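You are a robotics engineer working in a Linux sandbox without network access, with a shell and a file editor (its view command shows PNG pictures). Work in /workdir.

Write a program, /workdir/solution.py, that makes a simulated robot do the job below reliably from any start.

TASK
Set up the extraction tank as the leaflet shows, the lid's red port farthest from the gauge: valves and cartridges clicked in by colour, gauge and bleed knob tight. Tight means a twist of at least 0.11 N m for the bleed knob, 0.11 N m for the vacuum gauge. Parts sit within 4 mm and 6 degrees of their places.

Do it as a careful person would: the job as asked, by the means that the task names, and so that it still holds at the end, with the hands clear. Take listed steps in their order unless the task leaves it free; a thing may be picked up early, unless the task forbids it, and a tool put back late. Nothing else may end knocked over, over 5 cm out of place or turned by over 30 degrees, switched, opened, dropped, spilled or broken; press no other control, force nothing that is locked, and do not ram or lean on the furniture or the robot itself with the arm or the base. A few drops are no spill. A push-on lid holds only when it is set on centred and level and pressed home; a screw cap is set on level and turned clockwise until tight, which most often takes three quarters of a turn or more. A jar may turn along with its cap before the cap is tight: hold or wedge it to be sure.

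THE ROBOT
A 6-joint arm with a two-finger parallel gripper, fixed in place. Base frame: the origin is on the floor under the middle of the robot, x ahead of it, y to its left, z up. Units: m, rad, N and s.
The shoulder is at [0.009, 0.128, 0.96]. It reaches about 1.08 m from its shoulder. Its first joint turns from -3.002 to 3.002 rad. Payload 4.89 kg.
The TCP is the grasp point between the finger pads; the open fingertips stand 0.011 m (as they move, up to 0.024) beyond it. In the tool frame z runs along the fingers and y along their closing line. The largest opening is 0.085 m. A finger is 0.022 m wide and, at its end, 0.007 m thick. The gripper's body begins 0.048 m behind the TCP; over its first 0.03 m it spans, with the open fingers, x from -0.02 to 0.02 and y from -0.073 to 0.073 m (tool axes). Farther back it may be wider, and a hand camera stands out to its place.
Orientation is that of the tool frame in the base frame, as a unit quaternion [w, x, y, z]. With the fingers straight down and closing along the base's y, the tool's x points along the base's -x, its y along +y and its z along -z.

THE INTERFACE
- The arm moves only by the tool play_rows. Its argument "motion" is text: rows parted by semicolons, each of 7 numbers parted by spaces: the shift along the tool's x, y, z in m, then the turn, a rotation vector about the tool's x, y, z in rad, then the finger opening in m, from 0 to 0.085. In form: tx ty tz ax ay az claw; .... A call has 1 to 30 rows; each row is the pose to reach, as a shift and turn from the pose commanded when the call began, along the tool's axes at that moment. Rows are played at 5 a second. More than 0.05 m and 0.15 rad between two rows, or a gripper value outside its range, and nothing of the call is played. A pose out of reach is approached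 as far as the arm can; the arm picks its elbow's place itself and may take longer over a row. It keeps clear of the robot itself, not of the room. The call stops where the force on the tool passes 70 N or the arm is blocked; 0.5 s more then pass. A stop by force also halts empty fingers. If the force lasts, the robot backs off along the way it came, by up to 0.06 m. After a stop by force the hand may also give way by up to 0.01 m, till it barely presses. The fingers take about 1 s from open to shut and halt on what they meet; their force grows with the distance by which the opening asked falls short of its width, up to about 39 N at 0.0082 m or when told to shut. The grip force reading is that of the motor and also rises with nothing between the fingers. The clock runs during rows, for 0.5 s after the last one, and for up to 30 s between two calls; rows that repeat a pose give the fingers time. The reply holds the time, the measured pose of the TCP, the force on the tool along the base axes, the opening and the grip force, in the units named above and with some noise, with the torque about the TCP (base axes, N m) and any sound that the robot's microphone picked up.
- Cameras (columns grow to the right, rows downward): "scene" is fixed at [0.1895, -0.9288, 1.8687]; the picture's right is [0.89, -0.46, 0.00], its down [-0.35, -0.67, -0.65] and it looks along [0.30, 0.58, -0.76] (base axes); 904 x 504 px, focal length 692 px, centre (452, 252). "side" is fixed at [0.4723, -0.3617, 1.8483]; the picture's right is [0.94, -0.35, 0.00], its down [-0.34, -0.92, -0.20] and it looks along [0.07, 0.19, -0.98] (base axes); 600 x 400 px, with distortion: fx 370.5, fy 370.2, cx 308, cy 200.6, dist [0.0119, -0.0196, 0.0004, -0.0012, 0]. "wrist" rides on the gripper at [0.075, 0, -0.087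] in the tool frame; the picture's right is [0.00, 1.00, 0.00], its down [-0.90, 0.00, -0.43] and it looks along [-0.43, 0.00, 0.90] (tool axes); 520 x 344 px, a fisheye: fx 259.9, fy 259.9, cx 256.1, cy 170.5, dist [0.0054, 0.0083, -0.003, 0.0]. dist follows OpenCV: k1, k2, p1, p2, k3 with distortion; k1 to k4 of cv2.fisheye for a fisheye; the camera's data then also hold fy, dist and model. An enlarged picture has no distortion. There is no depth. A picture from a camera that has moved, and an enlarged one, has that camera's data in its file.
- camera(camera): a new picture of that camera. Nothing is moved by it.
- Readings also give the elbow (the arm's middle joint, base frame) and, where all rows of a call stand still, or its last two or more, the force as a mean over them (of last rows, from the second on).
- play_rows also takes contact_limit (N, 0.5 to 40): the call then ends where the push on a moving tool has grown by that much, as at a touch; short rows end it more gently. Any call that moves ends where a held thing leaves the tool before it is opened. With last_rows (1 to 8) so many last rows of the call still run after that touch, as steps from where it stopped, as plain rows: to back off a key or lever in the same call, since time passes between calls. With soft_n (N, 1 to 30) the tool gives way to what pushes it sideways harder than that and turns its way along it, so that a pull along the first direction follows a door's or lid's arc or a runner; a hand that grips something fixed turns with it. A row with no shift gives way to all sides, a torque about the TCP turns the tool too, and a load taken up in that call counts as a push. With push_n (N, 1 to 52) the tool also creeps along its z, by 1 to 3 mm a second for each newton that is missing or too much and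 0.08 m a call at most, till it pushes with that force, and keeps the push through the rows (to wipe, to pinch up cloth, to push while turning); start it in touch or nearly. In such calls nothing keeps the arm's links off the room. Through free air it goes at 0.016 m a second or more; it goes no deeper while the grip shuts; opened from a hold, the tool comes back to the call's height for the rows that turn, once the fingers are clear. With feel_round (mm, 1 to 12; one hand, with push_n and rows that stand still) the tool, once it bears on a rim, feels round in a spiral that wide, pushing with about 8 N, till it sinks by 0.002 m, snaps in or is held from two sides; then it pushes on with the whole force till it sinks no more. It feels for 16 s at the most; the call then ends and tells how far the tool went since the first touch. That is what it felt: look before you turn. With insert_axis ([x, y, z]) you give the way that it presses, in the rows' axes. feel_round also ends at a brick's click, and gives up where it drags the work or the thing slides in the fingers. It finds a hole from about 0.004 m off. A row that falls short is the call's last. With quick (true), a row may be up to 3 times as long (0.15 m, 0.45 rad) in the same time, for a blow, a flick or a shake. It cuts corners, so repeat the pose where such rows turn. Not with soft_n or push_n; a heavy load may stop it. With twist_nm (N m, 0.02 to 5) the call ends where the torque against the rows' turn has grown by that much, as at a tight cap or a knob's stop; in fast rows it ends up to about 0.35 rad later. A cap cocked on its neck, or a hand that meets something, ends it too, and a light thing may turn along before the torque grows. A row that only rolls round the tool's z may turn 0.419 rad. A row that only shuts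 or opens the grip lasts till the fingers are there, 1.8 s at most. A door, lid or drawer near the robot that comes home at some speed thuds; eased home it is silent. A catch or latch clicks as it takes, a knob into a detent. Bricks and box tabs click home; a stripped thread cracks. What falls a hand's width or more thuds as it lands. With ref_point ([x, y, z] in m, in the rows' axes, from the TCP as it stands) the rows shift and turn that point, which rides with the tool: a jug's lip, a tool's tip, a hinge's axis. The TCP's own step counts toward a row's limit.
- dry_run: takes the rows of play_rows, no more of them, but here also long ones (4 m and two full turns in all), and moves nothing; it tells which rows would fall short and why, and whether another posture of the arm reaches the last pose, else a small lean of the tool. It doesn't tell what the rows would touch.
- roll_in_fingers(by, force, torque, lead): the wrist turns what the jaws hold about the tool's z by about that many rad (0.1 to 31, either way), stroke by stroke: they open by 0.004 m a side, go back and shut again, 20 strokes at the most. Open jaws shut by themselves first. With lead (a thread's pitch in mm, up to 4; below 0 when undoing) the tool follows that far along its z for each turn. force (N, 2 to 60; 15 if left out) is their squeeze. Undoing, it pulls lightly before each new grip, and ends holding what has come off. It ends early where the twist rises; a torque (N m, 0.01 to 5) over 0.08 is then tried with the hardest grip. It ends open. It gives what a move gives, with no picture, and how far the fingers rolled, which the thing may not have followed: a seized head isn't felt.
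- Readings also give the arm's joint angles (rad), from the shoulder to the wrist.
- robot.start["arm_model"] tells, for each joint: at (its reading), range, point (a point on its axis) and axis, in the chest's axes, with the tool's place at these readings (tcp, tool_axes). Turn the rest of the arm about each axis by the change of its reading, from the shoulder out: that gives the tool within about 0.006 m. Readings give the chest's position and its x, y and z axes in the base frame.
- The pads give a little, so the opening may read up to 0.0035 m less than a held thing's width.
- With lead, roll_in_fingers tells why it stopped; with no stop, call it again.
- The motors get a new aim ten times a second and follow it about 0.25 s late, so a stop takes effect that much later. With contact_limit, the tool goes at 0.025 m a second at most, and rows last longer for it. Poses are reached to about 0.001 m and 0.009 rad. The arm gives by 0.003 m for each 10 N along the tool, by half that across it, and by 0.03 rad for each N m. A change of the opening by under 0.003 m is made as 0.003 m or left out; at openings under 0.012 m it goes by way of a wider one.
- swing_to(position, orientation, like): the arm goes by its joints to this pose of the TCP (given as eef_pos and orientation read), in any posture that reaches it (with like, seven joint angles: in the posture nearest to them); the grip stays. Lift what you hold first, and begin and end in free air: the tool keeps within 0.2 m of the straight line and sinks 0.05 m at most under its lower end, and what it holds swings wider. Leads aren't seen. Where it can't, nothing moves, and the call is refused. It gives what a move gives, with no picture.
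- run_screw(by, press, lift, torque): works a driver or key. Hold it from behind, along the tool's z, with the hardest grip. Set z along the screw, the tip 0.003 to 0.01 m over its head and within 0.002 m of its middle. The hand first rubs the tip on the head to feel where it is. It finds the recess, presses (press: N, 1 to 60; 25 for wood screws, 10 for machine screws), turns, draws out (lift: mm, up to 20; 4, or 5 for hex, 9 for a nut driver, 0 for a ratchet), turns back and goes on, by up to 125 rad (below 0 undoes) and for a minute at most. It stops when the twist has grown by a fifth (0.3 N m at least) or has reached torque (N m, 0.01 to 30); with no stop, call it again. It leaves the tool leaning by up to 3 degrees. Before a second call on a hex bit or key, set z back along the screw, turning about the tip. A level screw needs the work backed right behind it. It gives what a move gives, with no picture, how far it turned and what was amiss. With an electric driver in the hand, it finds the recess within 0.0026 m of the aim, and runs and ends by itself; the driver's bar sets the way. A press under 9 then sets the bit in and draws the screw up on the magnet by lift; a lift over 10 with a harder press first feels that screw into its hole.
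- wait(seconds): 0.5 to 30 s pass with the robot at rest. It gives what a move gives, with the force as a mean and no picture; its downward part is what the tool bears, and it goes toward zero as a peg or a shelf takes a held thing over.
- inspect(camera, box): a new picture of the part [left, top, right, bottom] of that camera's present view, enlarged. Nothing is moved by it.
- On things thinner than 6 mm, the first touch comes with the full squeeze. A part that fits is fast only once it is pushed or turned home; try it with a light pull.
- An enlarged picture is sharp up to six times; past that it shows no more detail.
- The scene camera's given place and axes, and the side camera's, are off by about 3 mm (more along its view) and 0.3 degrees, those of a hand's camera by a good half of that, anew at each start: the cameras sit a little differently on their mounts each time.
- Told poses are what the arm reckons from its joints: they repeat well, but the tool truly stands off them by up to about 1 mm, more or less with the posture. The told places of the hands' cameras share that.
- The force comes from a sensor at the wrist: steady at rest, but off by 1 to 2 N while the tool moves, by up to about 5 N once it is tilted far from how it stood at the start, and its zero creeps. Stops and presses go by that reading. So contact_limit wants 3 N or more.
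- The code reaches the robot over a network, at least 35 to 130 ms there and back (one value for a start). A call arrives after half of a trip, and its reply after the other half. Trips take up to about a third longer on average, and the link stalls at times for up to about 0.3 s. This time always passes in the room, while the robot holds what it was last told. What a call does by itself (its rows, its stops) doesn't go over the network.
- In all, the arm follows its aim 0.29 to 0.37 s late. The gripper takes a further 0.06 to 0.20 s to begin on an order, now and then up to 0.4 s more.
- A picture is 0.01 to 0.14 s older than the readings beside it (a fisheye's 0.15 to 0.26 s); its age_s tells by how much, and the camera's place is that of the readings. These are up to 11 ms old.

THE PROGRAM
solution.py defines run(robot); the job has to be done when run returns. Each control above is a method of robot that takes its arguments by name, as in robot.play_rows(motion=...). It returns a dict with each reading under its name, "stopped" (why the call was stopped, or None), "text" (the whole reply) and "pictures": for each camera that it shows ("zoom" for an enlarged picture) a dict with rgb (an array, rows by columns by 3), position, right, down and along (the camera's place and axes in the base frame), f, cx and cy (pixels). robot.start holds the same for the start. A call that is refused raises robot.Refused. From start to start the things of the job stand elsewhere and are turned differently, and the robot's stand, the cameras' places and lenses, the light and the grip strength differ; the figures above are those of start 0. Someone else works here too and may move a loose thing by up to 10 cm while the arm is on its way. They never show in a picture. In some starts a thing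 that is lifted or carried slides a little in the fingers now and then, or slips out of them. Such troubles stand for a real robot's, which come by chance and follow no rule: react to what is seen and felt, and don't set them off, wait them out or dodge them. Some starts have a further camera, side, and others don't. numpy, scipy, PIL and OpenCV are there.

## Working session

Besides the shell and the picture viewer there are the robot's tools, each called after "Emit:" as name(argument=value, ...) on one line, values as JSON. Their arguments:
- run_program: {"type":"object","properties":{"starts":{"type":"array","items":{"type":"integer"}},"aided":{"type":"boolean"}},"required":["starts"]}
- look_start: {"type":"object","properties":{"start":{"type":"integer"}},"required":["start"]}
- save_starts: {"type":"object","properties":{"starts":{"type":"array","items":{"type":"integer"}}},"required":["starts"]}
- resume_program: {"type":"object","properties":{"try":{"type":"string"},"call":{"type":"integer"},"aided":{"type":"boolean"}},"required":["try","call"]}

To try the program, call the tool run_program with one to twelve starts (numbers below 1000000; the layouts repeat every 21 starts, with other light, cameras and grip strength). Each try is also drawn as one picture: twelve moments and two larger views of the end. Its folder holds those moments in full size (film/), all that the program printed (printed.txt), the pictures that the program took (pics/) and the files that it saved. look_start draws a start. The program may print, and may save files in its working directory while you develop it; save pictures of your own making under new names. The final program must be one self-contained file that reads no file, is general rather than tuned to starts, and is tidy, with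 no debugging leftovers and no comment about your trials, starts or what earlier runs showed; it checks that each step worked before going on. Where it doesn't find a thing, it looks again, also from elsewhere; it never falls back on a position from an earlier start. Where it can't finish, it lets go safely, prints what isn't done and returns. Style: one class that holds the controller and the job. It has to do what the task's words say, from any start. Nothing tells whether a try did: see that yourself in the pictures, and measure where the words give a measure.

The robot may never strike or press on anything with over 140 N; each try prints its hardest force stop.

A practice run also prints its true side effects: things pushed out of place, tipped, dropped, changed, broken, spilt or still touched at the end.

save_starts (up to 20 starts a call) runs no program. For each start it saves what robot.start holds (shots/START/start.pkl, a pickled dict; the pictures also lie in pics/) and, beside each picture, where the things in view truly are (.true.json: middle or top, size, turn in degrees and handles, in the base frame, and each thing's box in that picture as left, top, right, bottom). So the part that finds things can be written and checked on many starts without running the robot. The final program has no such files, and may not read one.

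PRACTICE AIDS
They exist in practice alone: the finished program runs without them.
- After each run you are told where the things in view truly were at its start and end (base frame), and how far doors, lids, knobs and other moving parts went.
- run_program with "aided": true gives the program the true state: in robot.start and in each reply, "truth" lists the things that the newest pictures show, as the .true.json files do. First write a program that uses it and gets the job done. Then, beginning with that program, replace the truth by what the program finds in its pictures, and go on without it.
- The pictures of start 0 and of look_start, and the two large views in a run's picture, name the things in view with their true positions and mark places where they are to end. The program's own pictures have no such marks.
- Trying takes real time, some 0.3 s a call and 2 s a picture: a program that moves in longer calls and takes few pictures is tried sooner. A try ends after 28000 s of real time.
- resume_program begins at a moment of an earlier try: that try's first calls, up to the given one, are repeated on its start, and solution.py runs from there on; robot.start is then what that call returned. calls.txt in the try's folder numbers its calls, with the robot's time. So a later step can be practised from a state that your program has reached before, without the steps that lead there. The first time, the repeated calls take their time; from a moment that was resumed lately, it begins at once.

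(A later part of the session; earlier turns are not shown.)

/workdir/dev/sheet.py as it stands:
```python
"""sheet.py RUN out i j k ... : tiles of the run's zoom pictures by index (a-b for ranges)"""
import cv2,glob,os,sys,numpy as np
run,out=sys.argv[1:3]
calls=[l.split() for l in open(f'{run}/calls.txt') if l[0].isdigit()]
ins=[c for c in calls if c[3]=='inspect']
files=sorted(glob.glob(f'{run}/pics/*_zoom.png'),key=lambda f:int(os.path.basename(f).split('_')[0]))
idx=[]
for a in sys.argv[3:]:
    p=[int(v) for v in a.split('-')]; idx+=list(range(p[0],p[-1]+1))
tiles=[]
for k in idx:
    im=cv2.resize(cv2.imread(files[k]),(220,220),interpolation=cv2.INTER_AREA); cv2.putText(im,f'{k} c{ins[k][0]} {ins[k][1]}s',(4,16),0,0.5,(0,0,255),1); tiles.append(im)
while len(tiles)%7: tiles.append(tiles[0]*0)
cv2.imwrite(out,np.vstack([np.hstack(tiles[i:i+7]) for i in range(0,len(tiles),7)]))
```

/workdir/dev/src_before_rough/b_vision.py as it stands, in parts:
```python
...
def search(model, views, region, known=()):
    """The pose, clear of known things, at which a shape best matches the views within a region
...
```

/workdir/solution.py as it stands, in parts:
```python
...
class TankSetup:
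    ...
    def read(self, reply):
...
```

View /tmp/s1.png

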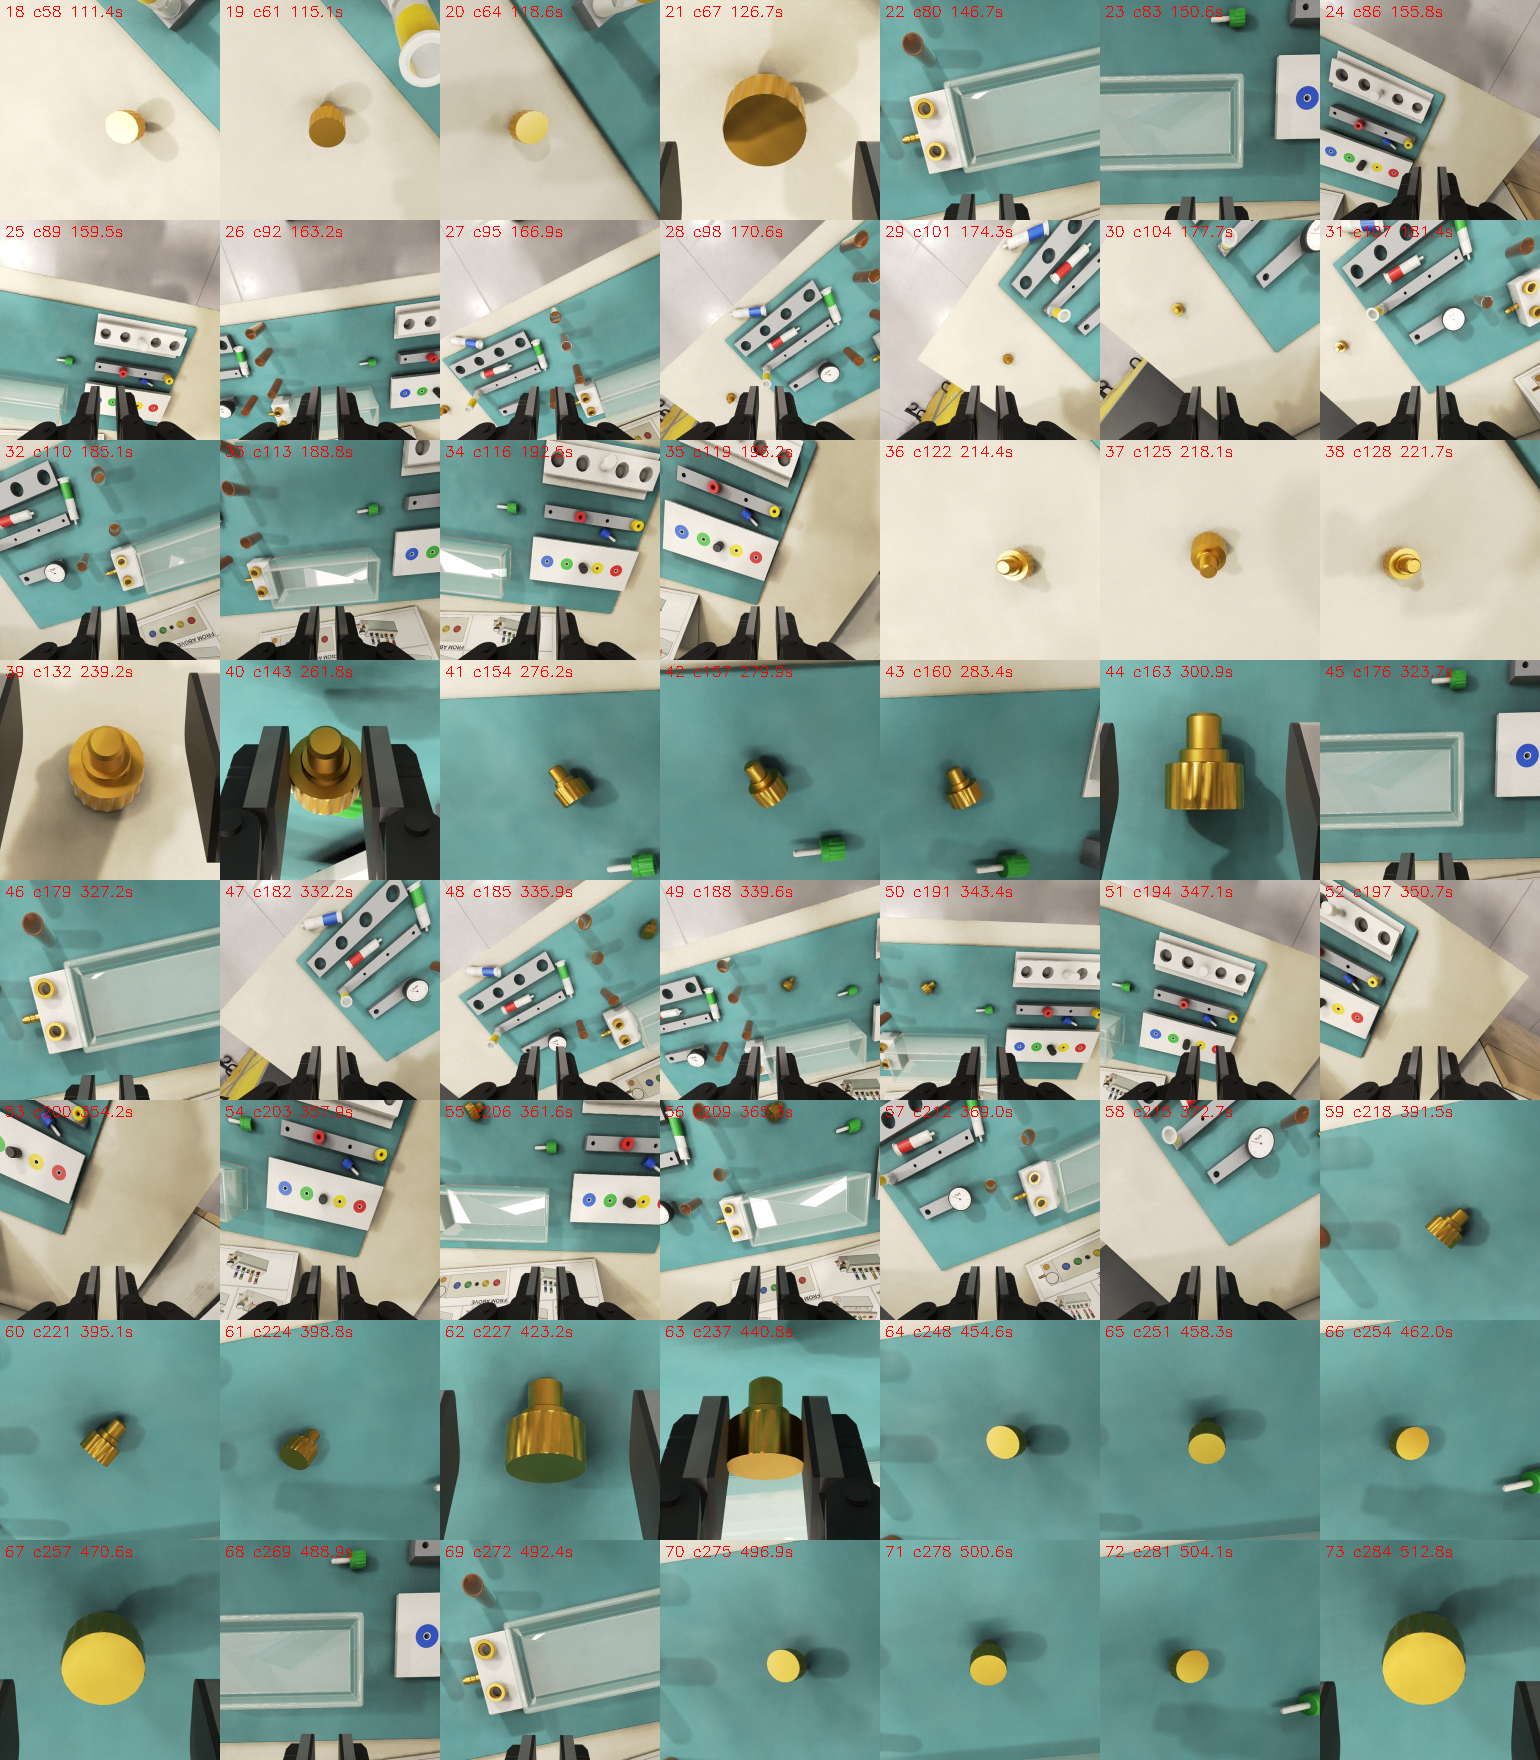

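View /tmp/s2.png

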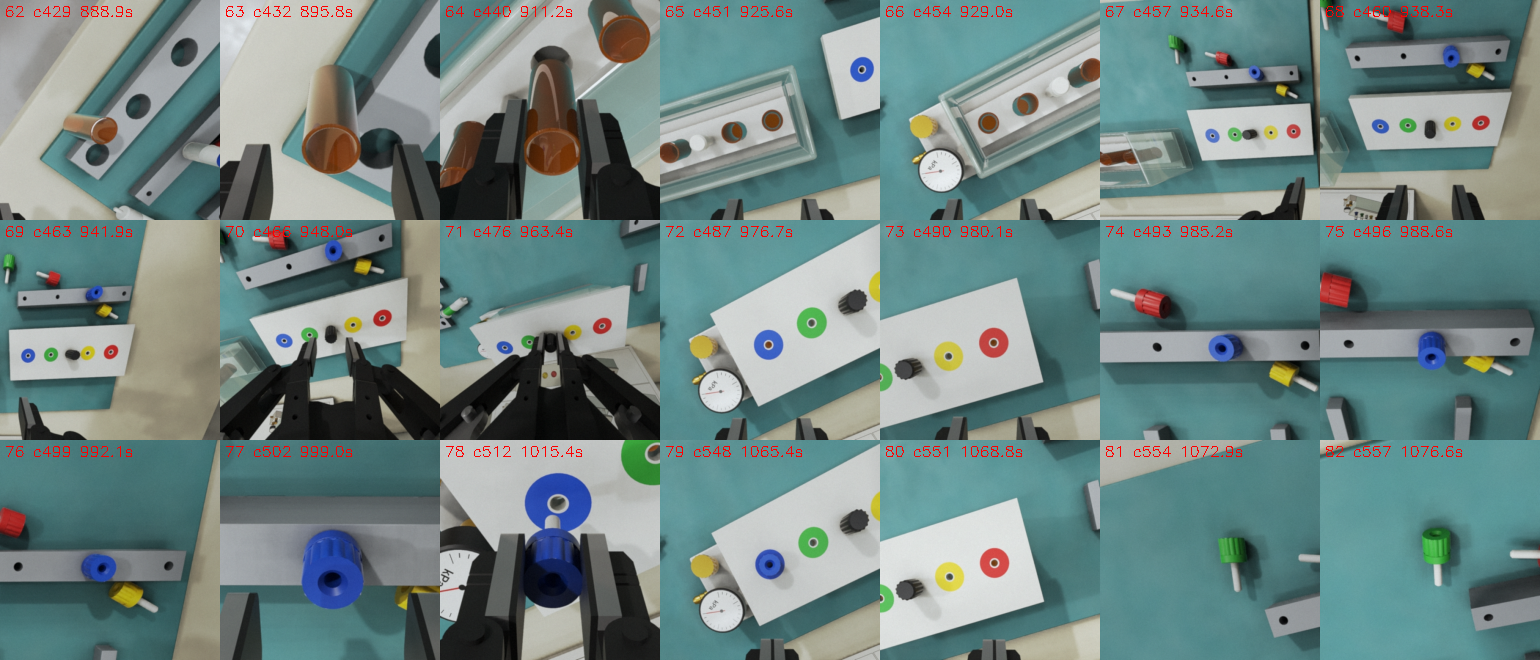

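```bash
cd /workdir && python3 dev/sheet.py runs/039_start109 /tmp/s1.png 82-92 102-110 120-148; python3 dev/sheet.py runs/039_start107 /tmp/s2.png 25-38 47-60; python3 dev/sheet.py runs/039_start113 /tmp/s3.png 18-24 34-47; python3 - <<'EOF'
import cv2,numpy as np
cv2.imwrite('/tmp/s2.png',np.vstack([cv2.imread('/tmp/s2.png'),cv2.imread('/tmp/s3.png')]))
EOF
```

```text
(no output)
```

View /tmp/s1.png

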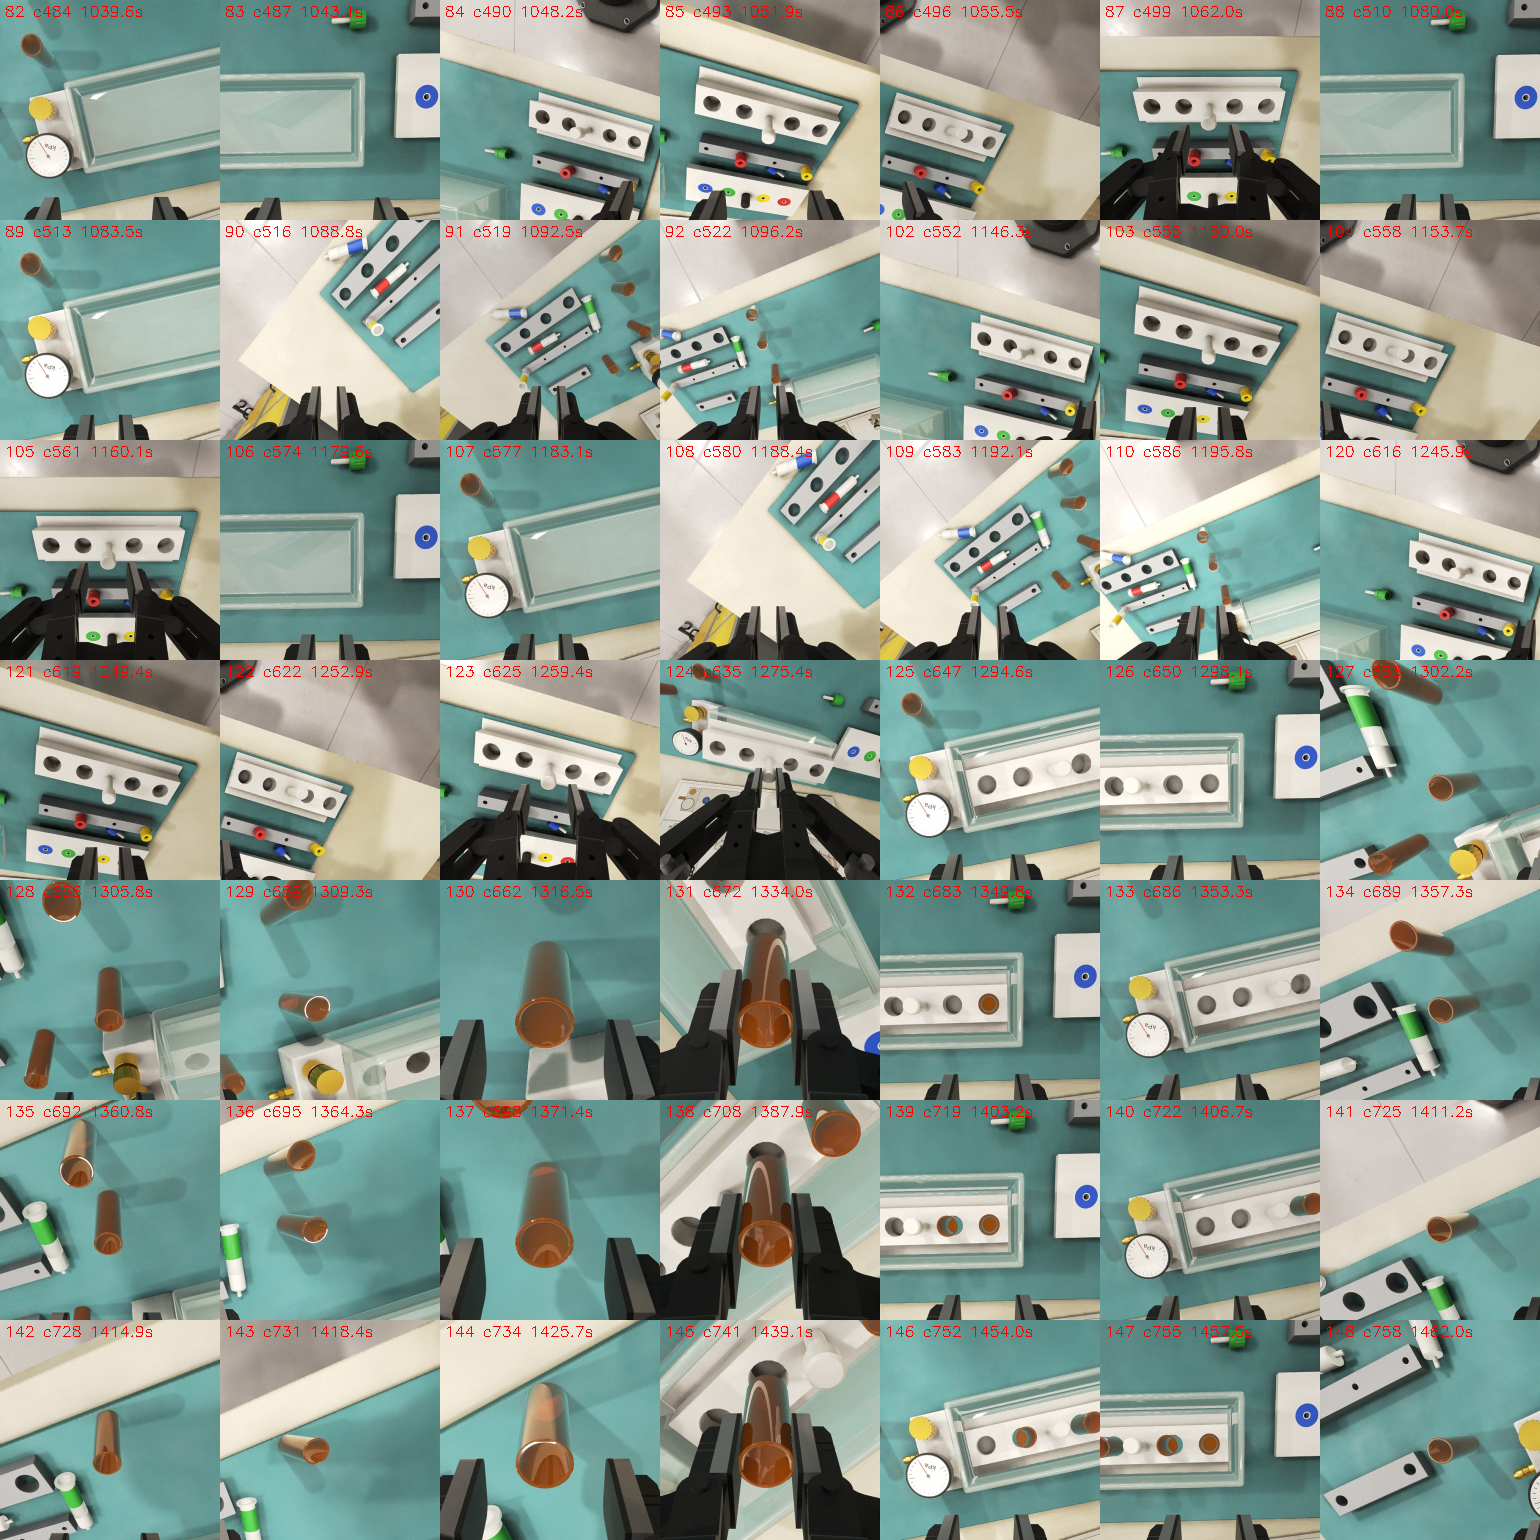

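View /tmp/s2.png

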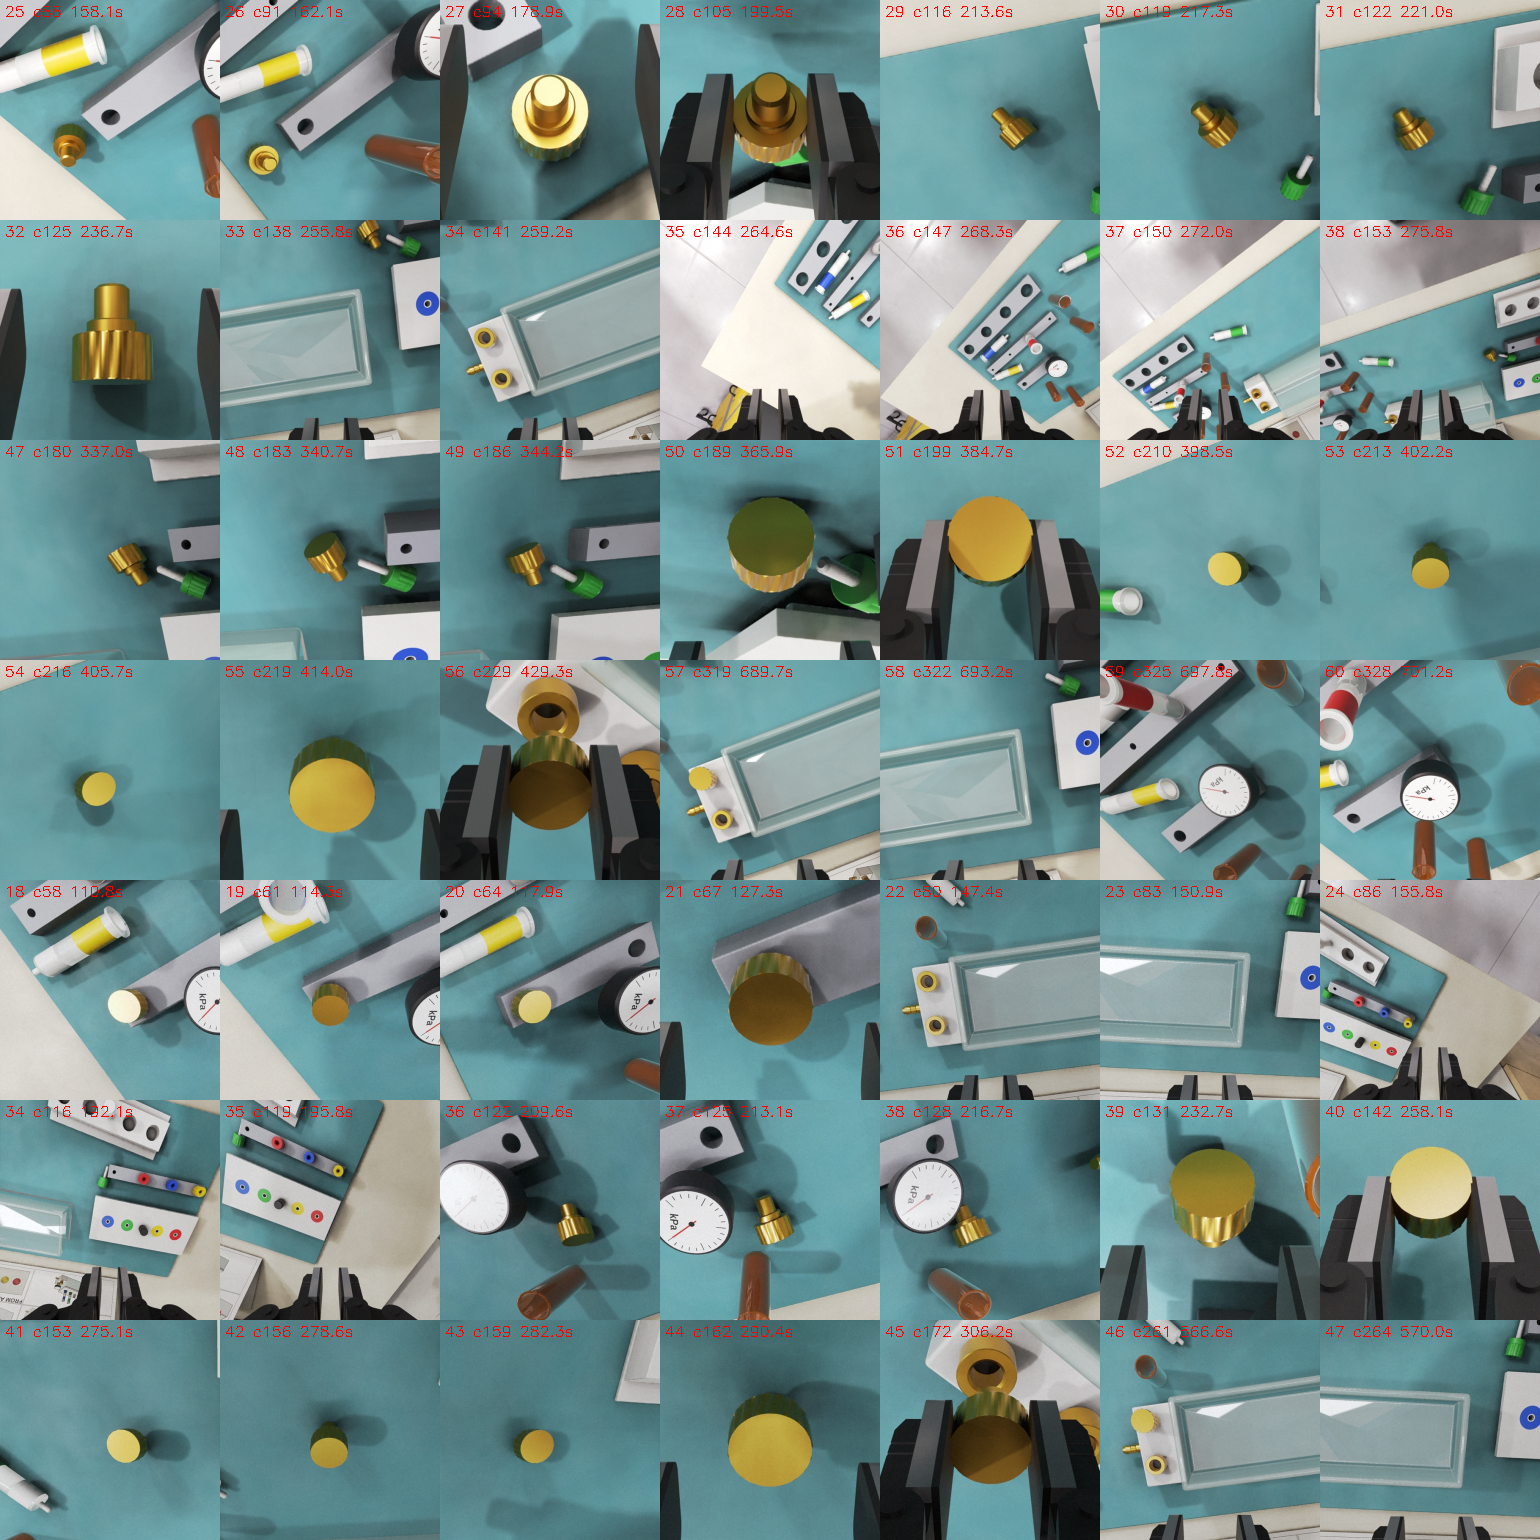

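```bash
cd /workdir && cat > dev/t_breaks.py <<'EOF'
"""series of pictures that are not followed by an in-hand picture = a take that came to nothing"""
import sys
for run in sys.argv[1:]:
    calls=[l.split() for l in open(f'{run}/calls.txt') if l[0].isdigit()]
    ins=[int(c[0]) for c in calls if c[3]=='inspect']
    groups=[[0]]
    for k in range(1,len(ins)):
        if ins[k]-ins[k-1]<=4: groups[-1].append(k)
        else: groups.append([k])
    bad=[(a[-1],ins[b[0]]-ins[a[-1]]) for a,b in zip(groups,groups[1:]) if len(a)>1 and len(b)>1]
    print(run.split('/')[-1],'takes',sum(len(g)==1 for g in groups),'breaks (picture, calls):',bad,'long:',[(g[0],len(g)) for g in groups[1:] if len(g)>7])
EOF
python3 dev/t_breaks.py runs/037_start* runs/038_start* runs/039_start*
python3 - <<'EOF'
import glob,re,numpy as np
rows=[]
for f in sorted(glob.glob('/workdir/runs/0[23][0-9]_start*/log.txt')):
    if f.split('/')[-2]<'026': continue
    L=[l for l in open(f) if 'confirm vial holder' in l]
    if len(L)<2: continue
    def g(l):
        m=re.search(r'moved \[(.*?)\] \[(.*?)\]',l); d=np.array(m[1].split(),float); r=float(m[2].split()[2]); r=(r+90)%180-90
        return d[0],d[1],r,max(np.hypot(d[0]+s*np.radians(r)*72,d[1]) for s in(1,-1))
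    a,b=g(L[0]),g(L[-1]); rows.append((a[3],b[3]))
    if max(a[3],b[3])>2.0: print(f.split('/')[-2],np.round(a,1),np.round(b,1))
r=np.array(rows); print(len(r),np.percentile(r,[50,75,90,100],axis=0).round(1))
EOF
```

```text
037_start100 takes 19 breaks (picture, calls): [] long: []
037_start101 takes 25 breaks (picture, calls): [(144, 13)] long: [(35, 22), (152, 18)]
037_start102 takes 20 breaks (picture, calls): [] long: [(103, 21)]
037_start85 takes 23 breaks (picture, calls): [(21, 13), (121, 13), (191, 13), (228, 14)] long: [(22, 18), (41, 22), (122, 18), (211, 18)]
037_start94 takes 20 breaks (picture, calls): [] long: []
037_start98 takes 23 breaks (picture, calls): [(101, 13)] long: [(114, 18)]
038_start114 takes 20 breaks (picture, calls): [] long: []
038_start115 takes 20 breaks (picture, calls): [] long: []
038_start116 takes 21 breaks (picture, calls): [] long: []
038_start117 takes 18 breaks (picture, calls): [] long: []
038_start118 takes 20 breaks (picture, calls): [] long: []
038_start119 takes 23 breaks (picture, calls): [] long: []
038_start120 takes 23 breaks (picture, calls): [] long: []
038_start121 takes 19 breaks (picture, calls): [] long: []
038_start122 takes 23 breaks (picture, calls): [] long: []
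038_start123 takes 20 breaks (picture, calls): [] long: [(79, 21)]
039_start104 takes 20 breaks (picture, calls): [] long: []
039_start105 takes 22 breaks (picture, calls): [] long: []
039_start106 takes 19 breaks (picture, calls): [] long: []
039_start107 takes 20 breaks (picture, calls): [(21, 12), (32, 13)] long: [(33, 18)]
039_start108 takes 16 breaks (picture, calls): [] long: []
039_start109 takes 20 breaks (picture, calls): [(21, 13), (44, 13), (67, 12), (87, 11), (105, 13)] long: [(22, 18), (45, 18), (88, 18), (106, 18)]
039_start110 takes 20 breaks (picture, calls): [] long: []
039_start111 takes 21 breaks (picture, calls): [] long: []
039_start112 takes 21 breaks (picture, calls): [] long: []
039_start113 takes 19 breaks (picture, calls): [(21, 13)] long: [(22, 18)]
026_start12 [-0.5  0.6 -0.3  1.1] [-1.2  2.1 -0.3  2.6]
026_start15 [ 0.4 -0.2  0.3  0.8] [-1.1 -1.   0.8  2.3]
026_start17 [ 2.3 -0.2 -0.5  2.9] [ 2.1 -0.  -0.5  2.7]
026_start2 [ 0.6 -0.6 -0.2  1. ] [-1.6 -0.3  0.8  2.6]
026_start5 [ 0.9 -0.3 -0.1  1.1] [2.1 1.8 0.2 3. ]
027_start8 [ 0.4 -0.4  0.1  0.7] [-1.   1.6 -0.2  2. ]
028_start16 [0.7 0.4 0.2 1. ] [-0.8  0.3  1.1  2.2]
028_start36 [ 0.8 -0.5 -0.1  1.1] [ 1.3 -1.6  0.   2.1]
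029_start25 [-0.2  0.3  0.5  0.9] [-1.5 -0.3 -0.8  2.5]
029_start39 [ 0.2 -0.8  0.2  0.9] [-2.8 -0.3  0.1  2.9]
032_start57 [ 1.2 -0.3  0.2  1.5] [ 1.3 -1.4  0.3  2.2]
50 [[0.8 1.3]
 [1.  1.9]
 [1.3 2.5]
 [2.9 3. ]]
```

```bash
cd /workdir && cmp solution.py runs/039_start113/solution.py && cmp solution.py runs/038_start114/solution.py && echo "same file as tried" && python3 - <<'EOF'
import ast,re
s=open('solution.py').read(); t=ast.parse(s)
print('classes',[n.name for n in t.body if isinstance(n,ast.ClassDef)])
print('imports',[ast.unparse(n) for n in t.body if isinstance(n,(ast.Import,ast.ImportFrom))])
names=[n.name for n in ast.walk(t) if isinstance(n,ast.FunctionDef)]+[x.id for n in t.body if isinstance(n,ast.Assign) for x in ast.walk(n.targets[0]) if isinstance(x,ast.Name)]
print('unused',[n for n in names if len(re.findall(r'\b'+n+r'\b',s))<2])
print('prints',[l.strip() for l in s.splitlines() if 'print(' in l and 'footprint' not in l])
print('comments',sorted({l.strip()[:90] for l in s.splitlines() if '#' in l and '---' not in l}))
print('words',re.findall(r'.*\b(?:trial|truth|debug|TODO|earlier run|layout)\b.*',s,re.I))
EOF
cat runs/03[89]_start*/printed.txt | sort | uniq -c
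```

```text
same file as tried
classes ['Trouble', 'TankSetup']
imports ['import contextlib', 'import functools', 'import itertools', 'from types import SimpleNamespace as Record', 'import cv2', 'import numpy as np', 'from scipy.spatial.transform import Rotation']
unused ['__init__']
prints ["print(f'Stopped: {error}.')", "print(f'Not done: {names}.' if names else 'The tank is set up.')"]
comments []
words []
     20 The tank is set up.
```

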